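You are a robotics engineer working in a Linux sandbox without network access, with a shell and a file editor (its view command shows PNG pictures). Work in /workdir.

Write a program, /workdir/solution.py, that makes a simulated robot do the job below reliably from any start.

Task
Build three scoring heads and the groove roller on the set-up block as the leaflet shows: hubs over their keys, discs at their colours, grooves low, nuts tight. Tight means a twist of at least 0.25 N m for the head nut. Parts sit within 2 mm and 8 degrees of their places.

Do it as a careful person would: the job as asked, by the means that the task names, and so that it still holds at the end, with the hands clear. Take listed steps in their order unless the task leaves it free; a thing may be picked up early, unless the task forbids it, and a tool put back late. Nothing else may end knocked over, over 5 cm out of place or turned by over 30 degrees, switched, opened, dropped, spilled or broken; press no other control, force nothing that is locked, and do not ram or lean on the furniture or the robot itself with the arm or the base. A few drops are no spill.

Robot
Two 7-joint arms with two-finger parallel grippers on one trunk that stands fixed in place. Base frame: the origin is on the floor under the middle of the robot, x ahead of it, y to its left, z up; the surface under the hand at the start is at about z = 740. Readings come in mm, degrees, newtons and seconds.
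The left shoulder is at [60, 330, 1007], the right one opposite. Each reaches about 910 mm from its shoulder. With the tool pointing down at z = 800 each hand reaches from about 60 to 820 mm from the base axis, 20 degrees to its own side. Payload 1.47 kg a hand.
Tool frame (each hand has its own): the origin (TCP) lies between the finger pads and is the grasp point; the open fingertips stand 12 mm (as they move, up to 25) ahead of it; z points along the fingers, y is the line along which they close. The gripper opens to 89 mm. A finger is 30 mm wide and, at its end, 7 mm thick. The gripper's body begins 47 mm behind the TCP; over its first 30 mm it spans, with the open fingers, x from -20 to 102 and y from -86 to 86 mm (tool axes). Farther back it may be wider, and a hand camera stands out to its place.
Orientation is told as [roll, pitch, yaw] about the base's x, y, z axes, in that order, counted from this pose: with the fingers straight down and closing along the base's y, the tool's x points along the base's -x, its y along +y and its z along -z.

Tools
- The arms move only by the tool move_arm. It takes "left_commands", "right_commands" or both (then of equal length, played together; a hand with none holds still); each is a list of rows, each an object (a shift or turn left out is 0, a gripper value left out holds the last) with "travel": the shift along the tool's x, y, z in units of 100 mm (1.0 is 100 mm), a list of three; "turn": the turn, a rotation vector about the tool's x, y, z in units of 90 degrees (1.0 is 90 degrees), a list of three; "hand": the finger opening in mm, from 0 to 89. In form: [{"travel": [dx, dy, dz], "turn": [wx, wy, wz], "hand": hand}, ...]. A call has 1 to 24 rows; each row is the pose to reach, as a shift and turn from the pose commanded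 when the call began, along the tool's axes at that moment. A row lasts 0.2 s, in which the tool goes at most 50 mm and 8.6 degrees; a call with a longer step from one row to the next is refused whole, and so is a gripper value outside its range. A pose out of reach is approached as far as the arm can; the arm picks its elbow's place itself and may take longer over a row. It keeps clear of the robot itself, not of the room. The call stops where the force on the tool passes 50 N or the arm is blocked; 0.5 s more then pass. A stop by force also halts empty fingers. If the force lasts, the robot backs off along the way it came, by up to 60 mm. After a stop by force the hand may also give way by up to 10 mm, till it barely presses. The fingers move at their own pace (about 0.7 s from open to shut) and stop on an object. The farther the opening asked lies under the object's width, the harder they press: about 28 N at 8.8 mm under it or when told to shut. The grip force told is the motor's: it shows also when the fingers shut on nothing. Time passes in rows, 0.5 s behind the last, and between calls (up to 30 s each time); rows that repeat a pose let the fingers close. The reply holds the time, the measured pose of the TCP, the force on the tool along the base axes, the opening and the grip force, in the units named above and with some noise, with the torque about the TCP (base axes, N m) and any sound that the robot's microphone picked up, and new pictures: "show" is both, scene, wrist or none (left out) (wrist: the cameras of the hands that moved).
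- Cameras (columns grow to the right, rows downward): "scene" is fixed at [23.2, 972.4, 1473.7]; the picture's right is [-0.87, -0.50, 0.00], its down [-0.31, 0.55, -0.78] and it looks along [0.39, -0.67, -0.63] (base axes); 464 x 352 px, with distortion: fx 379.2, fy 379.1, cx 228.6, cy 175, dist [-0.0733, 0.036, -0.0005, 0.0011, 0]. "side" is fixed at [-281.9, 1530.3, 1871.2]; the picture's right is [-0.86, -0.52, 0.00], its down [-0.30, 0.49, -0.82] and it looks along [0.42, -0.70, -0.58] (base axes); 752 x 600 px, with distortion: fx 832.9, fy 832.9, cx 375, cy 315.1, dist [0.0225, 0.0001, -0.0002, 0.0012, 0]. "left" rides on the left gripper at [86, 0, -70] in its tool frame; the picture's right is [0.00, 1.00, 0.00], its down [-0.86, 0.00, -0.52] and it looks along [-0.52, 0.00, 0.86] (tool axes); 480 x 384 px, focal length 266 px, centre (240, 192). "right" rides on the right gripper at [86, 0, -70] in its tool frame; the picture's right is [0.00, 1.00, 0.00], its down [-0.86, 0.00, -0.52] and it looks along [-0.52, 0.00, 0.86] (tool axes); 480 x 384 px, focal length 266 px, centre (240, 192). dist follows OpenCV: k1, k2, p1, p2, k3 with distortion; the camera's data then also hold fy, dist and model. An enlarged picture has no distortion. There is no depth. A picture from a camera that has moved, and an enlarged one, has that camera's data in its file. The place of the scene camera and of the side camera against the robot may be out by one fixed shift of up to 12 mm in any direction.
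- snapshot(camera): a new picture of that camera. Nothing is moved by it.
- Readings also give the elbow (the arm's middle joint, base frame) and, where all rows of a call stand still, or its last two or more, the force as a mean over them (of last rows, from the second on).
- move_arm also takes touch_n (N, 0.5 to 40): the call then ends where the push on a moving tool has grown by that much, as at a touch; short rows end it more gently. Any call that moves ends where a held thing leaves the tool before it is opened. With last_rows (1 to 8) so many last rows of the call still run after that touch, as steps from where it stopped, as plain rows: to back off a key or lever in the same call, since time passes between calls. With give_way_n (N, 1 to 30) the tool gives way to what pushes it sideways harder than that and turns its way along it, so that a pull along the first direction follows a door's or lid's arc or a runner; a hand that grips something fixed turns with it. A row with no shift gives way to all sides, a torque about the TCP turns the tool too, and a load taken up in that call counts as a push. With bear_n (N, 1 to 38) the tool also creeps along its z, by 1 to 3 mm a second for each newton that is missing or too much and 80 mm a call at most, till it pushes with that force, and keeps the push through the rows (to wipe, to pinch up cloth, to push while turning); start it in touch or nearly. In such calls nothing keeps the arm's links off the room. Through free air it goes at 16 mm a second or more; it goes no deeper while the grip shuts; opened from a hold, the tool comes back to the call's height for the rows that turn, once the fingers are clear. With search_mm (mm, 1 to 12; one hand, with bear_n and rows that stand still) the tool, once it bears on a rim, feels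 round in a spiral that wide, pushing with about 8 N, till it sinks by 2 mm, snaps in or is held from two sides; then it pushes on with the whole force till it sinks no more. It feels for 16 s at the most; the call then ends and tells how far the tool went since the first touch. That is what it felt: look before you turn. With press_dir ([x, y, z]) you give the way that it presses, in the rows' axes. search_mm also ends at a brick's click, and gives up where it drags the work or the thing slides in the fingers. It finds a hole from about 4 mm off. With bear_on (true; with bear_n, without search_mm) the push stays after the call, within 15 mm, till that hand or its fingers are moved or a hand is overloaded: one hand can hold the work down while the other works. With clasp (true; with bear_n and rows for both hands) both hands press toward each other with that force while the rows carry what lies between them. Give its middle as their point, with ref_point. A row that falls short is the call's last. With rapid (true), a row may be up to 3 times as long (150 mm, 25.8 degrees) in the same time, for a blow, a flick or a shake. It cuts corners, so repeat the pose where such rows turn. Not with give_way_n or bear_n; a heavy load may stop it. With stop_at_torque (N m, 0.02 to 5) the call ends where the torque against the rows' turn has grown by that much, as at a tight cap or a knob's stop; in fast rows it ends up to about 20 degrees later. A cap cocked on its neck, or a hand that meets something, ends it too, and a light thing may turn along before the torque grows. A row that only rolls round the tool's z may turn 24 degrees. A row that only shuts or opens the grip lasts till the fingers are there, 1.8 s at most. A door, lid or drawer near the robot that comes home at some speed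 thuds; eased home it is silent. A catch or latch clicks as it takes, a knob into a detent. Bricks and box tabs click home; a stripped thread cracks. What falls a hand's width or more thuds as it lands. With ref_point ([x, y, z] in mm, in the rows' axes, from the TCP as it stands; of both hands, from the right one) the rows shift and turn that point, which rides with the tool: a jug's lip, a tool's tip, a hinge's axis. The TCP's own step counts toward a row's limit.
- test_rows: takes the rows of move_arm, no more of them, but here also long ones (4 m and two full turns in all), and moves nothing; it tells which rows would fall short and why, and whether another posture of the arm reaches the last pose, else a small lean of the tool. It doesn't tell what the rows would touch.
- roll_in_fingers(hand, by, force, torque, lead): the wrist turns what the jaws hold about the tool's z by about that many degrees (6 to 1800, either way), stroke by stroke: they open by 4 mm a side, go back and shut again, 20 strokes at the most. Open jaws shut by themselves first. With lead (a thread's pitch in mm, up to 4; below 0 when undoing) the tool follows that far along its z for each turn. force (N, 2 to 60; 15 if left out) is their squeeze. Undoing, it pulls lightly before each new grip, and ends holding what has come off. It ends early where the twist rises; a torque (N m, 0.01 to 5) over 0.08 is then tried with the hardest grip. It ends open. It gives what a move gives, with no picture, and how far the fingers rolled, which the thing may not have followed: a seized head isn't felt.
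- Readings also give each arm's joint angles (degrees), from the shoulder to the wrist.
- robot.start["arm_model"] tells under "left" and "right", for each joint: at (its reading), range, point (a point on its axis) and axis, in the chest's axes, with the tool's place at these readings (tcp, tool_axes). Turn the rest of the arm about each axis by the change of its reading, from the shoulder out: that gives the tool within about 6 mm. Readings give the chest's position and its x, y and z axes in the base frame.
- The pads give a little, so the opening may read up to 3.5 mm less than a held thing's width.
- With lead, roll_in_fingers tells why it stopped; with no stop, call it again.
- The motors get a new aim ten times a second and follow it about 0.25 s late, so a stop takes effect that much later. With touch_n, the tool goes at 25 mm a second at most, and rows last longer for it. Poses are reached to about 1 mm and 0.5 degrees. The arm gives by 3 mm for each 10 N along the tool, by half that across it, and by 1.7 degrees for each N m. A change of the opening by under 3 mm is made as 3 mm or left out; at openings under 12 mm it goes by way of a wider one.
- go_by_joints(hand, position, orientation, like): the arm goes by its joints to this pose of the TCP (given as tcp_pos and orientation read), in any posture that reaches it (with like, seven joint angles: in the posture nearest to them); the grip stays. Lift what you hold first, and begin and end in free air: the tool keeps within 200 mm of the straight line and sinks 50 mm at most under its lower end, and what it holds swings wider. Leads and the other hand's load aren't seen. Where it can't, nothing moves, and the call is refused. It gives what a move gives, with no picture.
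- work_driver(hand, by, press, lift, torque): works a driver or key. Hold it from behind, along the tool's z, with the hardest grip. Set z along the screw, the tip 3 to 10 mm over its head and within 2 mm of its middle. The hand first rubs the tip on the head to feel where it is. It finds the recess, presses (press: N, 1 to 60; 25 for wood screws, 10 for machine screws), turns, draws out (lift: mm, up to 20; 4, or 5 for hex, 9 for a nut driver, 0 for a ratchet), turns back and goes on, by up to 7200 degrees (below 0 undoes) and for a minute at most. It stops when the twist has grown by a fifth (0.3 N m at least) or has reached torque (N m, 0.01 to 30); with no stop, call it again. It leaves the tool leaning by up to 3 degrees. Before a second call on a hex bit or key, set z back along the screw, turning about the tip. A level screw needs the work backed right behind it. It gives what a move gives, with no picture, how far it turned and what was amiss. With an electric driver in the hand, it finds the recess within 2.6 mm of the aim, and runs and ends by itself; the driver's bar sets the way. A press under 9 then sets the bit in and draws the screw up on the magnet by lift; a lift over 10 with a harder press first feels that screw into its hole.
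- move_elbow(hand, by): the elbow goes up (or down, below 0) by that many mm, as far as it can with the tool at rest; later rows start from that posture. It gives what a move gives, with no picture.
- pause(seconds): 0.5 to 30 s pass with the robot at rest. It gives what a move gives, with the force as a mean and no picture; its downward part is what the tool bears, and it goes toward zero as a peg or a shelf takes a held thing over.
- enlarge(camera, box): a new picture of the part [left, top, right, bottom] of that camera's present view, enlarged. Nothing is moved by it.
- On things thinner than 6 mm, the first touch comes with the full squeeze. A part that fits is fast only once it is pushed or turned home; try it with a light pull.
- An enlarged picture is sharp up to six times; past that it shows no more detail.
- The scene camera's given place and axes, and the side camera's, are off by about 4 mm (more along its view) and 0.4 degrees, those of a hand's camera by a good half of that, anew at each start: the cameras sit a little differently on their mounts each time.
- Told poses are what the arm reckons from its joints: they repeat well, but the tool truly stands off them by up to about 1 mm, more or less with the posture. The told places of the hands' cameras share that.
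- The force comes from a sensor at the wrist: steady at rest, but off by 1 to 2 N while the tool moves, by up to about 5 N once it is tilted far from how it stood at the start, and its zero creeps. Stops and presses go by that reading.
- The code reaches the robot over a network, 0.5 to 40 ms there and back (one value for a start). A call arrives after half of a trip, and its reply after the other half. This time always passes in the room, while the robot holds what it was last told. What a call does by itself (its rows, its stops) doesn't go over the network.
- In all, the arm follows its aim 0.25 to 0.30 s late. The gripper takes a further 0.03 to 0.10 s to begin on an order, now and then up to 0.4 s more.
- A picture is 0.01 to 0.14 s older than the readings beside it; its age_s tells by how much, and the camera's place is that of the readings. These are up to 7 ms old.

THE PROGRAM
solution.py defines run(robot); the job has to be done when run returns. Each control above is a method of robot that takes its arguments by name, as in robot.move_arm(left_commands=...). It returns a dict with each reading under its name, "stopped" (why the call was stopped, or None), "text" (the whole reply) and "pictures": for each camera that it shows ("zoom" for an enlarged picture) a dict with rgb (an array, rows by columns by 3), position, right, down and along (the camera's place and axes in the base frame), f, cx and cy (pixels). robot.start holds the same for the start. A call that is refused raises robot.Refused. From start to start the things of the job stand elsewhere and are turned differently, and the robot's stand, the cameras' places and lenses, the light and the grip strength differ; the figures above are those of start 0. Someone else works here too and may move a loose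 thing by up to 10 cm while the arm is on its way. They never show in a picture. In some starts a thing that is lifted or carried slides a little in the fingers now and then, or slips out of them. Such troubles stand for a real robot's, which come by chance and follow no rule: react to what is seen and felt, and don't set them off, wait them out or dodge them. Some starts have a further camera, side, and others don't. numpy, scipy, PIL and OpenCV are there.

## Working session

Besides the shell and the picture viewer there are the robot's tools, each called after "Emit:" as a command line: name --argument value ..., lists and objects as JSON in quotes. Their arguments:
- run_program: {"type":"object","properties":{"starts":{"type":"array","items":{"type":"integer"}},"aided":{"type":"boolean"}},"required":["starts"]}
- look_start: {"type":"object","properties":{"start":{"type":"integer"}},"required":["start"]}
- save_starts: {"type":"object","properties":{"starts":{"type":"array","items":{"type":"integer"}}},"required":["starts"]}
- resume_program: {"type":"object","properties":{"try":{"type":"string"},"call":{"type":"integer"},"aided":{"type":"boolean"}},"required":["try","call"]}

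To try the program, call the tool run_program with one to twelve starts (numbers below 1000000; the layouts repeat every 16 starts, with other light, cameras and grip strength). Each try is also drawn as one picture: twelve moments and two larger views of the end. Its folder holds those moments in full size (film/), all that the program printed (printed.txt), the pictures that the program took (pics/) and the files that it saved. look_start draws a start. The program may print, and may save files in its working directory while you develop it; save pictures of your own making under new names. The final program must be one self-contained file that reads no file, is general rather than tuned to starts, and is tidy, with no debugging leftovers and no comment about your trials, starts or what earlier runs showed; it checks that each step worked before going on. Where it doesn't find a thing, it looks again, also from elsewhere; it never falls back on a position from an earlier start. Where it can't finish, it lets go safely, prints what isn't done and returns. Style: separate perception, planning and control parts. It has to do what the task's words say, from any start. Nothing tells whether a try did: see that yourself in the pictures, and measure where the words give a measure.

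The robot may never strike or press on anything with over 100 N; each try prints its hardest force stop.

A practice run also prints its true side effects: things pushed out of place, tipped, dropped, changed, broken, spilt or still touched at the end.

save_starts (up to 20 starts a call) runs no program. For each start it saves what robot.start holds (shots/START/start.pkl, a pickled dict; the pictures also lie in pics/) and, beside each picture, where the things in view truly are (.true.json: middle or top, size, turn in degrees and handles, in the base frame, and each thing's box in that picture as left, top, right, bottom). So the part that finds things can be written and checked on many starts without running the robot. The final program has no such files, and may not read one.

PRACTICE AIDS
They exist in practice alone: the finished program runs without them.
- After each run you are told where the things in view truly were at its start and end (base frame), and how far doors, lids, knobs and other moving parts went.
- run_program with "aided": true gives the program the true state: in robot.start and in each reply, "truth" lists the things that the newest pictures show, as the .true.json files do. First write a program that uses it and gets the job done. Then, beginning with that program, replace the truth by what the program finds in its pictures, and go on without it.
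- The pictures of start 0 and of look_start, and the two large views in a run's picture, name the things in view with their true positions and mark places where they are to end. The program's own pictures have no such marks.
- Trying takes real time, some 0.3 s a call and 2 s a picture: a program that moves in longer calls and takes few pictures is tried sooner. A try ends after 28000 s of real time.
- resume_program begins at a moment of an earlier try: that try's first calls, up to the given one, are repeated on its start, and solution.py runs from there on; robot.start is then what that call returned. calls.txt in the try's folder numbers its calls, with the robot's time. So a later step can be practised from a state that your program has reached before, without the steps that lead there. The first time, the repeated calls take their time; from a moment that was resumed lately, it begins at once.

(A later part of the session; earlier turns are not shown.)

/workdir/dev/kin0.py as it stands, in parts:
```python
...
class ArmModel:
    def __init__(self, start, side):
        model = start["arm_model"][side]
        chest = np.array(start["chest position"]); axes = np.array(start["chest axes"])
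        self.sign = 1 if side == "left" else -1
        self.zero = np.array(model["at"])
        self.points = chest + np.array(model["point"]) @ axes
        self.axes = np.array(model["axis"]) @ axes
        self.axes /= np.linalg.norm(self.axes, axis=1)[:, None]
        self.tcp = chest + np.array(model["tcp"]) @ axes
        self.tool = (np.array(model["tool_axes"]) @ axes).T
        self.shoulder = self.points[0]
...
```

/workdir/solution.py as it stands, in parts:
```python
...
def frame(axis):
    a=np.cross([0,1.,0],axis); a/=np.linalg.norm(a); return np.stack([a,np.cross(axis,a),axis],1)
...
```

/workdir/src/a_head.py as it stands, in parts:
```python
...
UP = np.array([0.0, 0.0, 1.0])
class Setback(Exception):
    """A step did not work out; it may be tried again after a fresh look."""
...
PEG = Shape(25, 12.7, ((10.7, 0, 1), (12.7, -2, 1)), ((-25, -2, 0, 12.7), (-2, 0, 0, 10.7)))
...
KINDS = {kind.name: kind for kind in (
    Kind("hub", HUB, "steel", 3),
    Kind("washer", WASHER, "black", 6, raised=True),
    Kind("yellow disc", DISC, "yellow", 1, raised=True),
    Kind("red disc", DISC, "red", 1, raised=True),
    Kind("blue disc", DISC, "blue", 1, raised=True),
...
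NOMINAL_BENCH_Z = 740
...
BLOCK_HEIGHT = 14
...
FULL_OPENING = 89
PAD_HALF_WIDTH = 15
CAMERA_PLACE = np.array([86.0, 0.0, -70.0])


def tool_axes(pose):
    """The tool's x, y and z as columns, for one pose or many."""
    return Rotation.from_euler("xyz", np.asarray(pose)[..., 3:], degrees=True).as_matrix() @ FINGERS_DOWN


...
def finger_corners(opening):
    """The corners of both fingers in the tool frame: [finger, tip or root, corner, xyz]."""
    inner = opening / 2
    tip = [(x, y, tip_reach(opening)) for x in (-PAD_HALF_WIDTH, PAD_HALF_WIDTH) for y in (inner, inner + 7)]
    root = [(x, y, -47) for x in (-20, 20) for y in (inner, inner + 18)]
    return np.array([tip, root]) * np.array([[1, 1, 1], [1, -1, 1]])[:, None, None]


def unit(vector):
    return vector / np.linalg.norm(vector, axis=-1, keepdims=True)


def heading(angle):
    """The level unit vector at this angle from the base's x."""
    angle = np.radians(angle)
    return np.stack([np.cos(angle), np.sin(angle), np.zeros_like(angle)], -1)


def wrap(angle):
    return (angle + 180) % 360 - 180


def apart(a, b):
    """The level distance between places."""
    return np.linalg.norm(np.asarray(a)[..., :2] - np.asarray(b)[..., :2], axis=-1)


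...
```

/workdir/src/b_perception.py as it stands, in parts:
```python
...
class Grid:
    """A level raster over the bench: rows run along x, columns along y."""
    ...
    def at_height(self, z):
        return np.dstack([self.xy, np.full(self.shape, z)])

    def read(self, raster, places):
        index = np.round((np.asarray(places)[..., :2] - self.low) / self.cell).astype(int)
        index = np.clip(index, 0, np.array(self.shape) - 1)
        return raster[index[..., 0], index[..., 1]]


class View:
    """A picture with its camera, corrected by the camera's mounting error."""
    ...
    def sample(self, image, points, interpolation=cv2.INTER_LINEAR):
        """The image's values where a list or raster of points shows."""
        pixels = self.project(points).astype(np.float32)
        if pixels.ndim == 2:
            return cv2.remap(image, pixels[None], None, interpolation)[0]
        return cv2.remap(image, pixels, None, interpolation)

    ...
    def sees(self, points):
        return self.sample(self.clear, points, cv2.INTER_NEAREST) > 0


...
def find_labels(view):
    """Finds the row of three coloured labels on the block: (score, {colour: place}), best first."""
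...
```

```bash
cd /workdir && cat >> src/b_perception.py <<'EOF'
def solve_mount(sightings):
    """Finds a hand camera's mounting error from fits made with its told place.

    Each sighting is (name of a fixed thing, view, fitted place). Returns the error (a shift
    and a turn in the camera's axes), the things' places and the worst disagreement.
    """
    names = list(dict.fromkeys(name for name, _, _ in sightings))

    def corrected(mount):
        turn = Rotation.from_rotvec(mount[3:], degrees=True)
        return np.array([view.origin + view.axes @ (mount[:3] + turn.apply((top - view.origin) @ view.axes))
                         for _, view, top in sightings])

    def misses(unknowns):
        miss = corrected(unknowns[:6]) - unknowns[6:].reshape(-1, 3)[[names.index(name) for name, _, _ in sightings]]
        rays = unit(np.array([top - view.origin for _, view, top in sightings]))
        return miss - 0.7 * rays * (miss * rays).sum(1, keepdims=True)

    first = {name: top for name, _, top in sightings}
    expected = np.repeat([2.5, 0.25], 3)
    solution = least_squares(lambda unknowns: np.r_[misses(unknowns).ravel() / 0.25, unknowns[:6] / expected],
                             np.r_[np.zeros(6), np.ravel([first[name] for name in names])], loss="soft_l1").x
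    return solution[:6], dict(zip(names, solution[6:].reshape(-1, 3))), np.linalg.norm(misses(solution), axis=1)


def tint(rgb):
    """Colour without brightness."""
    logs = np.log(rgb + 8)
    return logs - logs.mean(-1, keepdims=True)


def bare_bench(view, grid, bench_z, bench_colour):
    """The cells where the picture shows the bench's own top."""
    plane = grid.at_height(bench_z)
    rgb = view.sample(cv2.GaussianBlur(view.rgb, (0, 0), 1), plane).astype(np.float32)
    alike = np.linalg.norm(tint(rgb) - tint(bench_colour), axis=-1) < 0.45 * np.linalg.norm(tint(bench_colour))
    return view.sees(plane) & alike & (rgb.sum(-1) > 0.5 * bench_colour.sum())


EOF
cat > src/c_planning.py <<'EOF'
# ======================================================================================
# Planning
# ======================================================================================

@dataclass(eq=False)
class Part:
    """A loose part as last seen."""

    kind: Kind
    top: np.ndarray
    keyway: float = None    # of a hub: the direction in which its keyway points


@dataclass
class Peg:
    """A peg of the block with the parts fitted on it so far."""

    name: str
    top: np.ndarray
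    fitted: list = field(default_factory=list)


class Bench:
    """What is known of the workplace, and how high it is built up at each spot."""

    MARGIN = 6
    CLUTTER_HEIGHT = 25
    LEAFLET_SLOPE = 2.5
    LEAFLET_HEIGHT = 280

    def __init__(self):
        self.grid = Grid((100, -900), (1200, 1000), 3)
        self.z = NOMINAL_BENCH_Z
        self.middle = None      # the middle one of the short pegs
        self.front = 180.0      # the direction in which the block's labels and keys face
        self.pegs = {}
        self.parts = []
        self.bare = np.zeros(self.grid.shape, bool)

    def beside_block(self, behind, left, height=0):
        """A place counted from the foot of the middle peg."""
        return np.r_[self.middle[:2], self.z + height] - behind * heading(self.front) - left * heading(self.front + 90)

    def block_offsets(self, places):
        """How far places are behind and left of the middle peg."""
        offsets = np.asarray(places)[..., :2] - self.middle[:2]
        return -offsets @ heading(self.front)[:2], -offsets @ heading(self.front + 90)[:2]

    def on_block(self, places, margin=0):
        behind, left = self.block_offsets(places)
        return (np.abs(behind - 38) < 93 + margin) & (np.abs(left) < 135 + margin)

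    def leaflets(self):
        """The cells beyond the block where no bench shows: leaflets on their stands, and the wall."""
        covered = ~self.bare & (self.block_offsets(self.grid.xy)[0] > 131)
        return cv2.morphologyEx(covered.astype(np.uint8), cv2.MORPH_OPEN, np.ones((31, 31), np.uint8)) > 0

    def heights(self, without=None, clutter=True):
        """The height map, with a margin around everything."""
        if self.middle is None:
            return np.full(self.grid.shape, self.z + 100, np.float32)
        depth = np.cumsum(self.leaflets(), axis=0) * self.grid.cell
        heights = self.z + np.minimum(self.LEAFLET_SLOPE * depth, self.LEAFLET_HEIGHT)
        if clutter:
            heights = np.maximum(heights, self.z + self.CLUTTER_HEIGHT * ~self.bare)
        heights[self.on_block(self.grid.xy)] = self.z + BLOCK_HEIGHT
        standing = [(peg.top, PEG.radius) for peg in self.pegs.values()]
        standing += [(part.top, part.kind.shape.radius) for part in self.parts if part is not without]
        standing += [(part.top, part.kind.shape.radius) for peg in self.pegs.values() for part in peg.fitted]
        for top, radius in standing:
            under = apart(self.grid.xy, top) < radius
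            heights[under] = np.maximum(heights[under], top[2])
        size = 2 * int(self.MARGIN / self.grid.cell) + 1
        return cv2.dilate(heights.astype(np.float32), cv2.getStructuringElement(cv2.MORPH_ELLIPSE, (size, size)))


class ArmModel:
    """The kinematics of one arm, with its elbow straight up."""

    WRIST_TO_TCP = 247

    def __init__(self, start, side):
        model = start["arm_model"][side]
        chest, axes = np.array(start["chest position"]), np.array(start["chest axes"])
        self.sign = 1 if side == "left" else -1
        self.known_joints = np.array(model["at"])
        self.points = chest + np.array(model["point"]) @ axes
        self.axes = unit(np.array(model["axis"]) @ axes)
        self.tcp = chest + np.array(model["tcp"]) @ axes
        self.tool = (np.array(model["tool_axes"]) @ axes).T
        self.shoulder = self.points[0]

    def bearing(self, place):
        offset = np.asarray(place)[..., :2] - self.shoulder[:2]
        return np.degrees(np.arctan2(offset[..., 1], offset[..., 0]))

    def middle_yaw(self, place):
        """The yaw at which the wrist joint stands in the middle of its range."""
        return self.bearing(place) + 180 * self.sign

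    def forward(self, joints):
        """For rows of joint angles: the TCP, the tool's axes, and each joint's point and axis."""
        turn, shift = np.tile(np.eye(3), (len(joints), 1, 1)), np.zeros((len(joints), 3))
        points, axes = [], []
        for point, axis, angle in zip(self.points, self.axes, np.radians(joints - self.known_joints).T):
            points.append(turn @ point + shift)
            axes.append(turn @ axis)
            turn = turn @ Rotation.from_rotvec(angle[:, None] * axis).as_matrix()
            shift = points[-1] - turn @ point
        return turn @ self.tcp + shift, turn @ self.tool, np.stack(points, 1), np.stack(axes, 1)

    def solve(self, poses):
        """The joint angles for rows of poses, and by how much each pose is missed."""
        goal = tool_axes(poses)
        wrist = poses[:, :3] - self.WRIST_TO_TCP * goal[:, :, 2]
        joints = np.tile([0, 30, 0, 100, 0, 50, 0.0], (len(poses), 1))
        joints[:, 0] = -self.sign * self.bearing(wrist)
        joints[:, 6] = self.sign * (poses[:, 5] - self.middle_yaw(wrist))
        for _ in range(18):
            tcp, tool, points, axes = self.forward(joints)
            twist = Rotation.from_matrix(goal @ tool.transpose(0, 2, 1)).as_rotvec()
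            miss = np.hstack([poses[:, :3] - tcp, 300 * twist])
            jacobian = np.concatenate([np.cross(axes, tcp[:, None] - points), 300 * axes], 2)
            jacobian[:, 2] = 0
            normal = jacobian @ jacobian.transpose(0, 2, 1) + 30 * np.eye(7)
            step = np.linalg.solve(normal, jacobian @ miss[..., None])[..., 0]
            joints += np.degrees(step * np.minimum(1, 0.3 / (np.abs(step).max(1, keepdims=True) + 1e-9)))
            joints[:, 3] = np.clip(joints[:, 3], 30, 178)
        return joints, np.linalg.norm(miss, axis=1)

    def strain(self, poses):
        """How near each pose takes the arm to its limits: 0 at ease, infinite past them."""
        joints, miss = self.solve(poses.reshape(-1, 6))
        nearness = np.stack([(50 - joints[:, 3]) / 17, (joints[:, 3] - 135) / 20, (30 - joints[:, 5]) / 20,
                             (joints[:, 5] - 95) / 10, (np.abs(joints[:, 6]) - 155) / 14])
        strain = (np.maximum(nearness, 0) ** 2).sum(0)
        return np.where((miss < 1) & (nearness.max(0) < 1), strain, np.inf).reshape(poses.shape[:-1])


def box_points(xs, ys, zs):
    return np.stack(np.meshgrid(xs, ys, zs), -1).reshape(-1, 3)


def gripper_points(opening):
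    """Points on the outside of the gripper, in the tool frame."""
    tips, roots = np.moveaxis(finger_corners(opening), 1, 0)
    fingers = np.linspace(tips, roots, 6).reshape(-1, 3)
    knuckles = box_points([-20, 0, 20], np.linspace(-1, 1, 9) * (42 + opening / 2), [-47, -77])
    camera = box_points(np.linspace(40, 102, 4), np.linspace(-45, 45, 5), [-47, -90])
    wrist = np.concatenate([55 * heading(np.arange(0, 360, 30)) + z * UP for z in (-110, -180, -250)])
    return np.concatenate([fingers, fingers * [0, 1, 1], knuckles, camera, wrist])


def placed(poses, points):
    """Where points of the tool frame are at each pose: [..., point, xyz]."""
    return poses[..., None, :3] + points @ np.swapaxes(tool_axes(poses.reshape(-1, 6)), 1, 2).reshape(*poses.shape[:-1], 3, 3)


def headroom(grid, heights, poses, points):
    """For each pose, the least height of the points over the height map."""
    places = placed(poses, points)
    return (places[..., 2] - grid.read(heights, places)).min(-1)


def pose_with(point_in_tool, place, angles):
    """The poses with these [roll, pitch, yaw] that put a point of the tool frame at a place."""
    poses = np.concatenate([np.zeros(angles.shape), angles], -1).astype(float)
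    axes = tool_axes(poses.reshape(-1, 6)).reshape(*poses.shape[:-1], 3, 3)
    poses[..., :3] = place - (axes @ np.asarray(point_in_tool)[..., None])[..., 0]
    return poses


def raised(poses, by):
    return poses + np.r_[0, 0, by, 0, 0, 0]


def angle_choices(arm, place, pitches):
    """The [roll, pitch, yaw] to choose from at a place: [pitch, yaw, angle]."""
    yaws = arm.middle_yaw(place) + np.arange(-175, 176, 5)
    return np.stack(np.broadcast_arrays(0.0, np.array(pitches)[:, None], yaws), -1)


def plan_view(arm, bench, place, distance, yaw, slant=28):
    """A pose from which the hand camera sees a place, with about this yaw.

    The slant is the angle between the line of sight and the fingers.
    """
    sight = CAMERA_PLACE + distance * np.array([-np.sin(np.radians(slant)), 0, np.cos(np.radians(slant))])
    poses = pose_with(sight, place, angle_choices(arm, place, [-30, -20, -10, 0, 15]))
    cost = arm.strain(poses) + np.abs(poses[..., 4]) / 15 + np.abs(poses[..., 5] - yaw) / 30
    cost[headroom(bench.grid, bench.heights(), poses, gripper_points(FULL_OPENING)) < 15] = np.inf
    if np.isinf(cost.min()):
        raise Setback("no pose to look from")
    return poses.reshape(-1, 6)[cost.argmin()]


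def between(start, goal, step=45.0, turn=8.0):
    """Evenly spaced poses that lead from start to goal."""
    change = goal - start
    count = max(np.linalg.norm(change[:3]) / step, np.linalg.norm(change[3:]) / turn, 1)
    return start + change * np.linspace(0, 1, int(np.ceil(count)) + 1)[1:, None]


def plan_route(arm, bench, start, goal, points, without=None, clearance=15):
    """Corner poses from start to goal: up, across no higher than needed, and down."""
    heights = bench.heights(without)
    middle = (start + goal) / 2
    inward = np.r_[-heading(arm.bearing(middle)), 0, 0, 0]
    sideways = np.r_[heading(arm.bearing(middle) + 90), 0, 0, 0]
    detours = [[middle + back * inward + side * sideways] for back in (0, 80, 180, -80) for side in (0, -100, 100)]
    for back, level in itertools.product((80, 180), (1, 0)):
        drawn_back = [end + back * np.r_[-heading(arm.bearing(end)), 0, 0, 0] for end in (start, goal)]
        detours.append([pose * [1, 1, 1, 1, level, 1] for pose in drawn_back])
    routes = []
    for detour in detours:
        corners = np.array([start, *detour, goal])
        path = np.concatenate([between(a, b, 10, 4) for a, b in zip(corners, corners[1:])])
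        floor = (path[:, 2] - headroom(bench.grid, heights, path, points)).max() + clearance
        corners[:, 2] = np.maximum(corners[:, 2], floor)
        corners = np.array([start, *corners, goal])
        effort = np.linalg.norm(np.diff(corners[:, :3], axis=0) * [1, 1, 3], axis=1).sum()
        routes.append((effort + 20 * len(detour), corners))
    for _, corners in sorted(routes, key=lambda route: route[0]):
        path = np.concatenate([between(a, b) for a, b in zip(corners, corners[1:])])
        strain = arm.strain(path)
        eased = np.isfinite(strain).argmax()
        if eased < 6 and np.isfinite(strain[eased:-2]).all():
            return corners[1:]
    raise Setback("no way there")


EOF
cat > src/d_control.py <<'EOF'
# ======================================================================================
# Control
# ======================================================================================

class Hand:
    """One arm with its gripper and camera."""

    ROWS_PER_CALL = 20

    def __init__(self, robot, side):
        self.robot, self.side = robot, side
        self.arm = ArmModel(robot.start, side)
        self.mount = np.zeros(6)
        self.reply = robot.start

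    def reading(self, name):
        return np.array(self.reply[f"{self.side}_{name}"], float)

    @property
    def pose(self):
        pose = np.r_[self.reading("tcp_pos"), self.reading("orientation")]
        rough_yaw = self.arm.middle_yaw(pose) + self.arm.sign * self.reading("joint angles")[6]
        pose[5] = rough_yaw + wrap(pose[5] - rough_yaw)
        return pose

    @property
    def opening(self):
        return float(self.reading("opening"))

    def play(self, poses, opening=None, **options):
        """Runs through the poses; returns why it was stopped, or None."""
        origin = self.pose
        for first in range(0, len(poses), self.ROWS_PER_CALL):
            batch, axes = poses[first:first + self.ROWS_PER_CALL], tool_axes(origin)
            shifts = (batch[:, :3] - origin[:3]) @ axes / 100
            turns = Rotation.from_matrix(axes.T @ tool_axes(batch)).as_rotvec(degrees=True) / 90
            rows = [{"travel": shift, "turn": turn} for shift, turn in zip(shifts.tolist(), turns.tolist())]
            if opening is not None:
                rows[0]["hand"] = float(np.clip(opening, 0, FULL_OPENING))
            self.reply = self.robot.move_arm(**{f"{self.side}_commands": rows}, **options)
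            if self.reply["stopped"]:
                return self.reply["stopped"]
            origin = batch[-1]
        return None

    def shift(self, change, step=20.0, **options):
        """Moves straight by a change of pose; returns why it was stopped, or None."""
        return self.play(between(self.pose, self.pose + change, step), **options)

    def move(self, corners, step=45.0, opening=None):
        """Moves through free air by way of the corner poses and makes sure of arriving."""
        corners = np.vstack([self.pose, corners])
        poses = np.concatenate([between(a, b, step) for a, b in zip(corners, corners[1:])])
        stopped = self.play(np.vstack([poses, poses[-1]]), opening)
        miss = self.pose - corners[-1]
        if stopped or np.linalg.norm(miss[:3]) > 12 or np.abs(miss[3:]).max() > 4:
            raise Setback(f"the {self.side} hand did not arrive ({stopped or 'out of reach'})")

    def settle(self, pose, within=0.35):
        """Comes to a nearby pose as exactly as the arm can."""
        for _ in range(4):
            miss = np.abs(self.pose - pose)
            if np.hypot(*miss[:2]) < within and miss[2] < 2 * within and miss[3:].max() < 2 * within:
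                break
            self.move(pose, step=10)

    def set_opening(self, opening):
        self.play(np.tile(self.pose, (3, 1)), opening)

    def view(self, picture, calibrated=True):
        fingers = placed(self.pose, finger_corners(self.opening).reshape(-1, 3)).reshape(2, -1, 3)
        return View(picture, self.mount * calibrated, fingers)

    def look(self):
        return self.view(self.robot.snapshot(camera=self.side)["pictures"][self.side])

    def look_at(self, place, radius, calibrated=True):
        """An enlarged picture of the surroundings of a place."""
        sight = (place - self.pose[:3]) @ tool_axes(self.pose) - CAMERA_PLACE
        right, down, depth = CAMERA_AXES @ sight
        picture = self.robot.start["pictures"][self.side]
        size = np.array(picture["rgb"].shape[1::-1])
        half = size / size[1] * np.clip(picture["f"] * radius / depth, size[1] / 12, size[1] / 2)
        middle = np.clip(size / 2 + picture["f"] * np.array([right, down]) / depth, half, size - half)
        box = [int(round(edge)) for edge in (*(middle - half), *(middle + half))]
        return self.view(self.robot.enlarge(camera=self.side, box=box)["pictures"]["zoom"], calibrated)


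EOF
python3 - <<'EOF'
import re
p='/workdir/src/a_head.py'; s=open(p).read()
s=s.replace("CAMERA_PLACE = np.array([86.0, 0.0, -70.0])\n","CAMERA_PLACE = np.array([86.0, 0.0, -70.0])\nCAMERA_AXES = np.array([[0, 1, 0], [-0.856, 0, -0.517], [-0.517, 0, 0.856]])\n")
open(p,'w').write(s)
import pickle
d=pickle.load(open('/workdir/shots/0/start.pkl','rb'))
print(d['arm_model']['left']['range'],d['arm_model']['right']['range'])
EOF
cat > src/e_job.py <<'EOF'
class Job:
    def __init__(self, robot):
        self.robot = robot
        self.left, self.right = Hand(robot, "left"), Hand(robot, "right")
        self.bench = Bench()

    def travel(self, hand, goal, opening=None):
        points = gripper_points(FULL_OPENING)
        hand.move(plan_route(hand.arm, self.bench, hand.pose, goal, points), opening=opening)
EOF
cat > dev/x_gather.py <<'EOF'
import pickle
NAMES={'head hub':'hub','head washer':'washer','yellow head disc':'yellow disc','red head disc':'red disc','blue head disc':'blue disc','head nut':'nut','bearing sleeve':'sleeve','groove roller':'roller','end collar':'collar'}
def run(robot):
    job=Job(robot); b=job.bench; L,R=job.left,job.right
    labels=find_labels(L.view(robot.start['pictures']['left']))[0][1]
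    b.middle=np.r_[labels['red']+[42,0],779]
    b.bare[b.block_offsets(b.grid.xy)[0]<140]=True
    data=[]; T={}
    def note(r):
        for k in r.get('truth',[]):
            if k['name'] in NAMES: T[tuple(k['centre'][:2])]=(NAMES[k['name']],k['foot_top_z'][1],k['yaw'])
    note(robot.start)
    for hand,spots in ((L,[(-40,310),(70,310),(-40,0)]),(R,[(-40,-430),(170,-380),(-40,-260)])):
        for behind,left in spots:
            place=b.beside_block(behind,left)
            try:
                g=plan_view(hand.arm,b,place,330,0)
                job.travel(hand,g)
            except Setback as e:
                print('setback',e,g,hand.pose); continue
            print(hand.side,g.round(0),(hand.pose-g).round(1),hand.reading('joint angles'),hand.arm.solve(g[None])[0].round(0))
            r=robot.snapshot(camera=hand.side); note(r); v=hand.view(r['pictures'][hand.side]); Z=[]
            data.append(dict(side=hand.side,pose=hand.pose,pic=r['pictures'][hand.side],zooms=Z))
            for xy,(n,z,yaw) in list(T.items()):
                top=np.r_[xy,z]
                if apart(top,place)<190 and v.sees(top+20*heading(np.arange(0,360,45.))).all() and not (n=='washer' and sum(q[0]=='washer' for q in Z)):
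                    sh=KINDS[n].shape
                    w=hand.look_at(top-UP*sh.height/2,max(sh.radius,sh.height/2)+15); w._smoothed={}
                    Z.append((n,top,yaw,dict(rgb=w.rgb,f=w.focal,cx=w.centre[0]+.5,cy=w.centre[1]+.5,position=w.origin,right=w.axes[:,0],down=w.axes[:,1],along=w.axes[:,2])))
        if hand is L: job.travel(L,np.r_[330,480,1000,0,0,60])
    pickle.dump(dict(data=data,T=T,middle=b.middle),open('gather.pkl','wb'))
EOF
cat > build.sh <<'EOF'
#!/bin/bash
cd /workdir; cat src/[a-y]_*.py "$@" > solution.py; python3 -B -c "compile(open('solution.py').read(),'s','exec')"
EOF
chmod +x build.sh; ./build.sh dev/x_gather.py
```

```text
[[-175.0, 175.0], [-116.0, 118.0], [-175.0, 175.0], [-3.0, 181.0], [-175.0, 175.0], [-95.0, 178.0], [-175.0, 175.0]] [[-175.0, 175.0], [-116.0, 118.0], [-175.0, 175.0], [-3.0, 181.0], [-175.0, 175.0], [-95.0, 178.0], [-175.0, 175.0]]
```

Emit:
run_program --starts '[2]' --aided true

```text
start 2: the program ran to its end; ended at 20 s after 30 calls; force stops 0; side effects: none; picture: runs/010_start2/film.png
truly, at the start (base frame, mm): head hub middle [471.0, -66.0, 754.0], turned 153.0 degrees; head washer middle [464.0, 493.0, 759.0], turned -90.0 degrees; yellow head disc middle [661.0, 395.0, 758.0], turned -90.0 degrees; head washer middle [465.0, 395.0, 759.0], turned -90.0 degrees; head hub middle [493.0, -206.0, 754.0], turned 134.0 degrees; head washer middle [465.0, 297.0, 759.0], turned -90.0 degrees; red head disc middle [661.0, 297.0, 758.0], turned -20.0 degrees; head washer middle [562.0, 493.0, 759.0], turned -90.0 degrees; head hub middle [557.0, -376.0, 754.0], turned 13.0 degrees; head washer middle [563.0, 395.0, 759.0], turned -90.0 degrees; blue head disc middle [660.0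, 493.0, 758.0], turned 50.0 degrees; head washer middle [563.0, 297.0, 759.0], turned -90.0 degrees; bearing sleeve middle [464.0, 13.0, 773.0], turned -136.0 degrees; groove roller middle [873.0, -210.0, 760.0], turned 155.0 degrees; end collar middle [852.0, -341.0, 746.0], turned 92.0 degrees; head nut middle [695.0, -122.0, 761.0], turned -88.0 degrees
truly, at the end (base frame, mm): head hub middle [471.0, -66.0, 754.0], turned 153.0 degrees; head washer middle [464.0, 493.0, 759.0], turned -90.0 degrees; yellow head disc middle [661.0, 395.0, 758.0], turned -90.0 degrees; head washer middle [465.0, 395.0, 759.0], turned -90.0 degrees; head hub middle [493.0, -206.0, 754.0], turned 134.0 degrees; head washer middle [465.0, 297.0, 759.0], turned -90.0 degrees; red head disc middle [661.0, 297.0, 758.0], turned -20.0 degrees; head washer middle [562.0, 493.0, 759.0], turned -90.0 degrees; head hub middle [557.0, -376.0, 754.0], turned 13.0 degrees; head washer middle [563.0, 395.0, 759.0], turned -90.0 degrees; blue head disc middle [660.0, 493.0, 758.0], turned 50.0 degrees; head washer middle [563.0, 297.0, 759.0], turned -90.0 degrees; bearing sleeve middle [464.0, 13.0, 773.0], turned -136.0 degrees; groove roller middle [873.0, -210.0, 760.0], turned 155.0 degrees; end collar middle [852.0, -341.0, 746.0], turned 92.0 degrees; head nut middle [695.0, -122.0, 761.0], turned -88.0 degrees
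left [490. 348. 961.   0.   0.  26.] [-0.5  0.1 -0.3  0.   0.2 -0.2] [  36.4   -8.8  -37.2  125.5   -6.    61.8 -152.3] [[  -2.   -7.    0.  126.   -0.   61. -157.]]
left [599. 349. 961.   0.   0.  25.] [ 0.5  0.3  0.2  0.2 -0.1  0.1] [  33.3   17.3  -40.1  100.5   11.8   66.5 -165.6] [[  -2.   14.    0.  101.   -0.   65. -157.]]
left [483.  66. 961.   0.   0.   2.] [-0.3 -0.   0.9 -0.2 -0.3 -0.1] [  52.5    5.9  -21.3  111.2    2.4   62.9 -147.9] [[  32.    6.    0.  111.   -0.   63. -146.]]
right [ 489. -334.  961.    0.    0.  -24.] [-0.1 -0.   0.4  0.  -0.2  0. ] [  85.7  -37.5  -72.9  123.6  -37.7   73.1 -126.9] [[  -1.   -7.    0.  126.    0.   61. -157.]]
right [ 697. -290.  961.    0.    0.  -19.] [ 0.6  0.1 -0.8 -0.1  0.  -0.3] [ 148.1  -52.2 -113.7   66.4  -46.5   87.4 -135.9] [[   4.   35.    0.   69.    0.   76. -158.]]
right [ 483. -187.  961.    0.    0.   -4.] [-1.4 -1.   0.7  0.   0.3  0.4] [ 109.7  -36.   -77.6  119.9  -36.7   73.1 -128.8] [[  19.   -4.    0.  122.    0.   62. -157.]]
```

```bash
cd /workdir && python3 - <<'EOF'
p='dev/x_gather.py'; s=open(p).read()
s=s.replace("            r=robot.snapshot(camera=hand.side)","            hand.reply=robot.move_elbow(hand=hand.side,by=300); print('   elbow',(hand.pose-g).round(1),hand.reading('joint angles'),hand.reply['clock'],hand.reply['stopped'])\n            r=robot.snapshot(camera=hand.side)")
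open(p,'w').write(s)
EOF
./build.sh dev/x_gather.py
```

```text
(no output)
```

Emit:
run_program --starts '[7]' --aided true

```text
start 7: the program ran to its end; ended at 33 s after 38 calls; force stops 0; side effects: none; picture: runs/011_start7/film.png
truly, at the start (base frame, mm): head hub middle [461.0, -114.0, 754.0], turned 137.0 degrees; head washer middle [524.0, 475.0, 759.0], turned -95.0 degrees; yellow head disc middle [710.0, 359.0, 758.0], turned -95.0 degrees; head washer middle [515.0, 377.0, 759.0], turned -95.0 degrees; head hub middle [465.0, -202.0, 754.0], turned -143.0 degrees; head washer middle [506.0, 280.0, 759.0], turned -95.0 degrees; red head disc middle [701.0, 261.0, 758.0], turned -25.0 degrees; head washer middle [622.0, 466.0, 759.0], turned -95.0 degrees; head hub middle [489.0, -336.0, 754.0], turned -145.0 degrees; head washer middle [612.0, 368.0, 759.0], turned -95.0 degrees; blue head disc middle [719.0, 456.0, 758.0], turned 45.0 degrees; head washer middle [603.0, 270.0, 759.0], turned -95.0 degrees; bearing sleeve middle [489.0, 12.0, 773.0], turned 137.0 degrees; groove roller middle [699.0, -197.0, 760.0], turned 74.0 degrees; end collar middle [893.0, -242.0, 746.0], turned 68.0 degrees; head nut middle [607.0, -156.0, 761.0], turned -90.0 degrees
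truly, at the end (base frame, mm): head hub middle [461.0, -114.0, 754.0], turned 137.0 degrees; head washer middle [524.0, 475.0, 759.0], turned -95.0 degrees; yellow head disc middle [710.0, 359.0, 758.0], turned -95.0 degrees; head washer middle [515.0, 377.0, 759.0], turned -95.0 degrees; head hub middle [465.0, -202.0, 754.0], turned -143.0 degrees; head washer middle [506.0, 280.0, 759.0], turned -95.0 degrees; red head disc middle [701.0, 261.0, 758.0], turned -25.0 degrees; head washer middle [622.0, 466.0, 759.0], turned -95.0 degrees; head hub middle [489.0, -336.0, 754.0], turned -145.0 degrees; head washer middle [612.0, 368.0, 759.0], turned -95.0 degrees; blue head disc middle [719.0, 456.0, 758.0], turned 45.0 degrees; head washer middle [603.0, 270.0, 759.0], turned -95.0 degrees; bearing sleeve middle [489.0, 12.0, 773.0], turned 137.0 degrees; groove roller middle [699.0, -197.0, 760.0], turned 74.0 degrees; end collar middle [893.0, -242.0, 746.0], turned 68.0 degrees; head nut middle [607.0, -156.0, 761.0], turned -90.0 degrees
left [490. 350. 961.   0.   0.  26.] [ 0.4  0.4  0.1  0.2  0.  -0.1] [  28.3   -8.   -29.7  125.4   -4.6   61.6 -153.3] [[  -3.   -7.    0.  126.    0.   61. -157.]]
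   elbow [ 0.4  0.1  0.1  0.2  0.  -0.1] [  28.3   -8.   -29.7  125.4   -4.7   61.6 -153.3] 3.8 None
left [599. 351. 961.   0.   0.  25.] [-0.3  0.4 -0.1 -0.2  0.1 -0. ] [  24.3   15.4  -29.9  100.8    8.5   66.  -163.6] [[  -2.   14.    0.  101.   -0.   66. -158.]]
   elbow [-0.2  0.4  0.1 -0.2  0.  -0. ] [  24.3   15.4  -29.9  100.8    8.5   66.  -163.5] 6.9 None
left [483.  67. 961.   0.   0.   2.] [ 0.1 -0.8 -0.1  0.3 -0.1  0.2] [  42.7    5.9  -11.1  110.9    1.    63.3 -146.5] [[  32.    6.    0.  111.    0.   63. -146.]]
   elbow [ 0.3 -0.6  0.   0.3 -0.1  0.2] [  42.7    5.9  -11.2  110.9    1.    63.3 -146.5] 10.9 None
right [ 489. -333.  961.    0.    0.  -23.] [-0.1  0.3  0.  -0.1  0.   0.1] [  -9.1   -7.3    8.5  125.8    1.1   61.5 -157.7] [[  -0.   -7.    0.  126.    0.   61. -157.]]
   elbow [-0.1  0.3  0.1 -0.1  0.  -0. ] [  -9.1   -7.3    8.5  125.8    1.1   61.5 -157.7] 26.2 None
right [ 697. -288.  961.    0.    0.  -18.] [ 0.2  0.2  0.3  0.3  0.1 -0. ] [  -4.8   35.6   12.9   69.    -7.4   76.1 -154.1] [[   4.   35.    0.   69.    0.   76. -158.]]
   elbow [ 0.1  0.1  0.2  0.3  0.1 -0. ] [  -4.8   35.5   12.9   69.1   -7.4   76.1 -154.1] 29.6 None
right [ 483. -185.  961.    0.    0.   -4.] [-0.6 -0.5 -1.  -0.2  0.1  0. ] [  -2.7   -4.    21.2  122.2    1.4   61.7 -158.1] [[  19.   -4.    0.  122.    0.   62. -157.]]
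   elbow [-0.3 -0.6 -0.9 -0.2  0.1  0. ] [  -2.7   -3.9   21.2  122.1    1.4   61.7 -158.1] 33.0 None
```

```bash
cd /workdir && sed -i '/move_elbow/d' dev/x_gather.py && ./build.sh dev/x_gather.py
```

```text
(no output)
```

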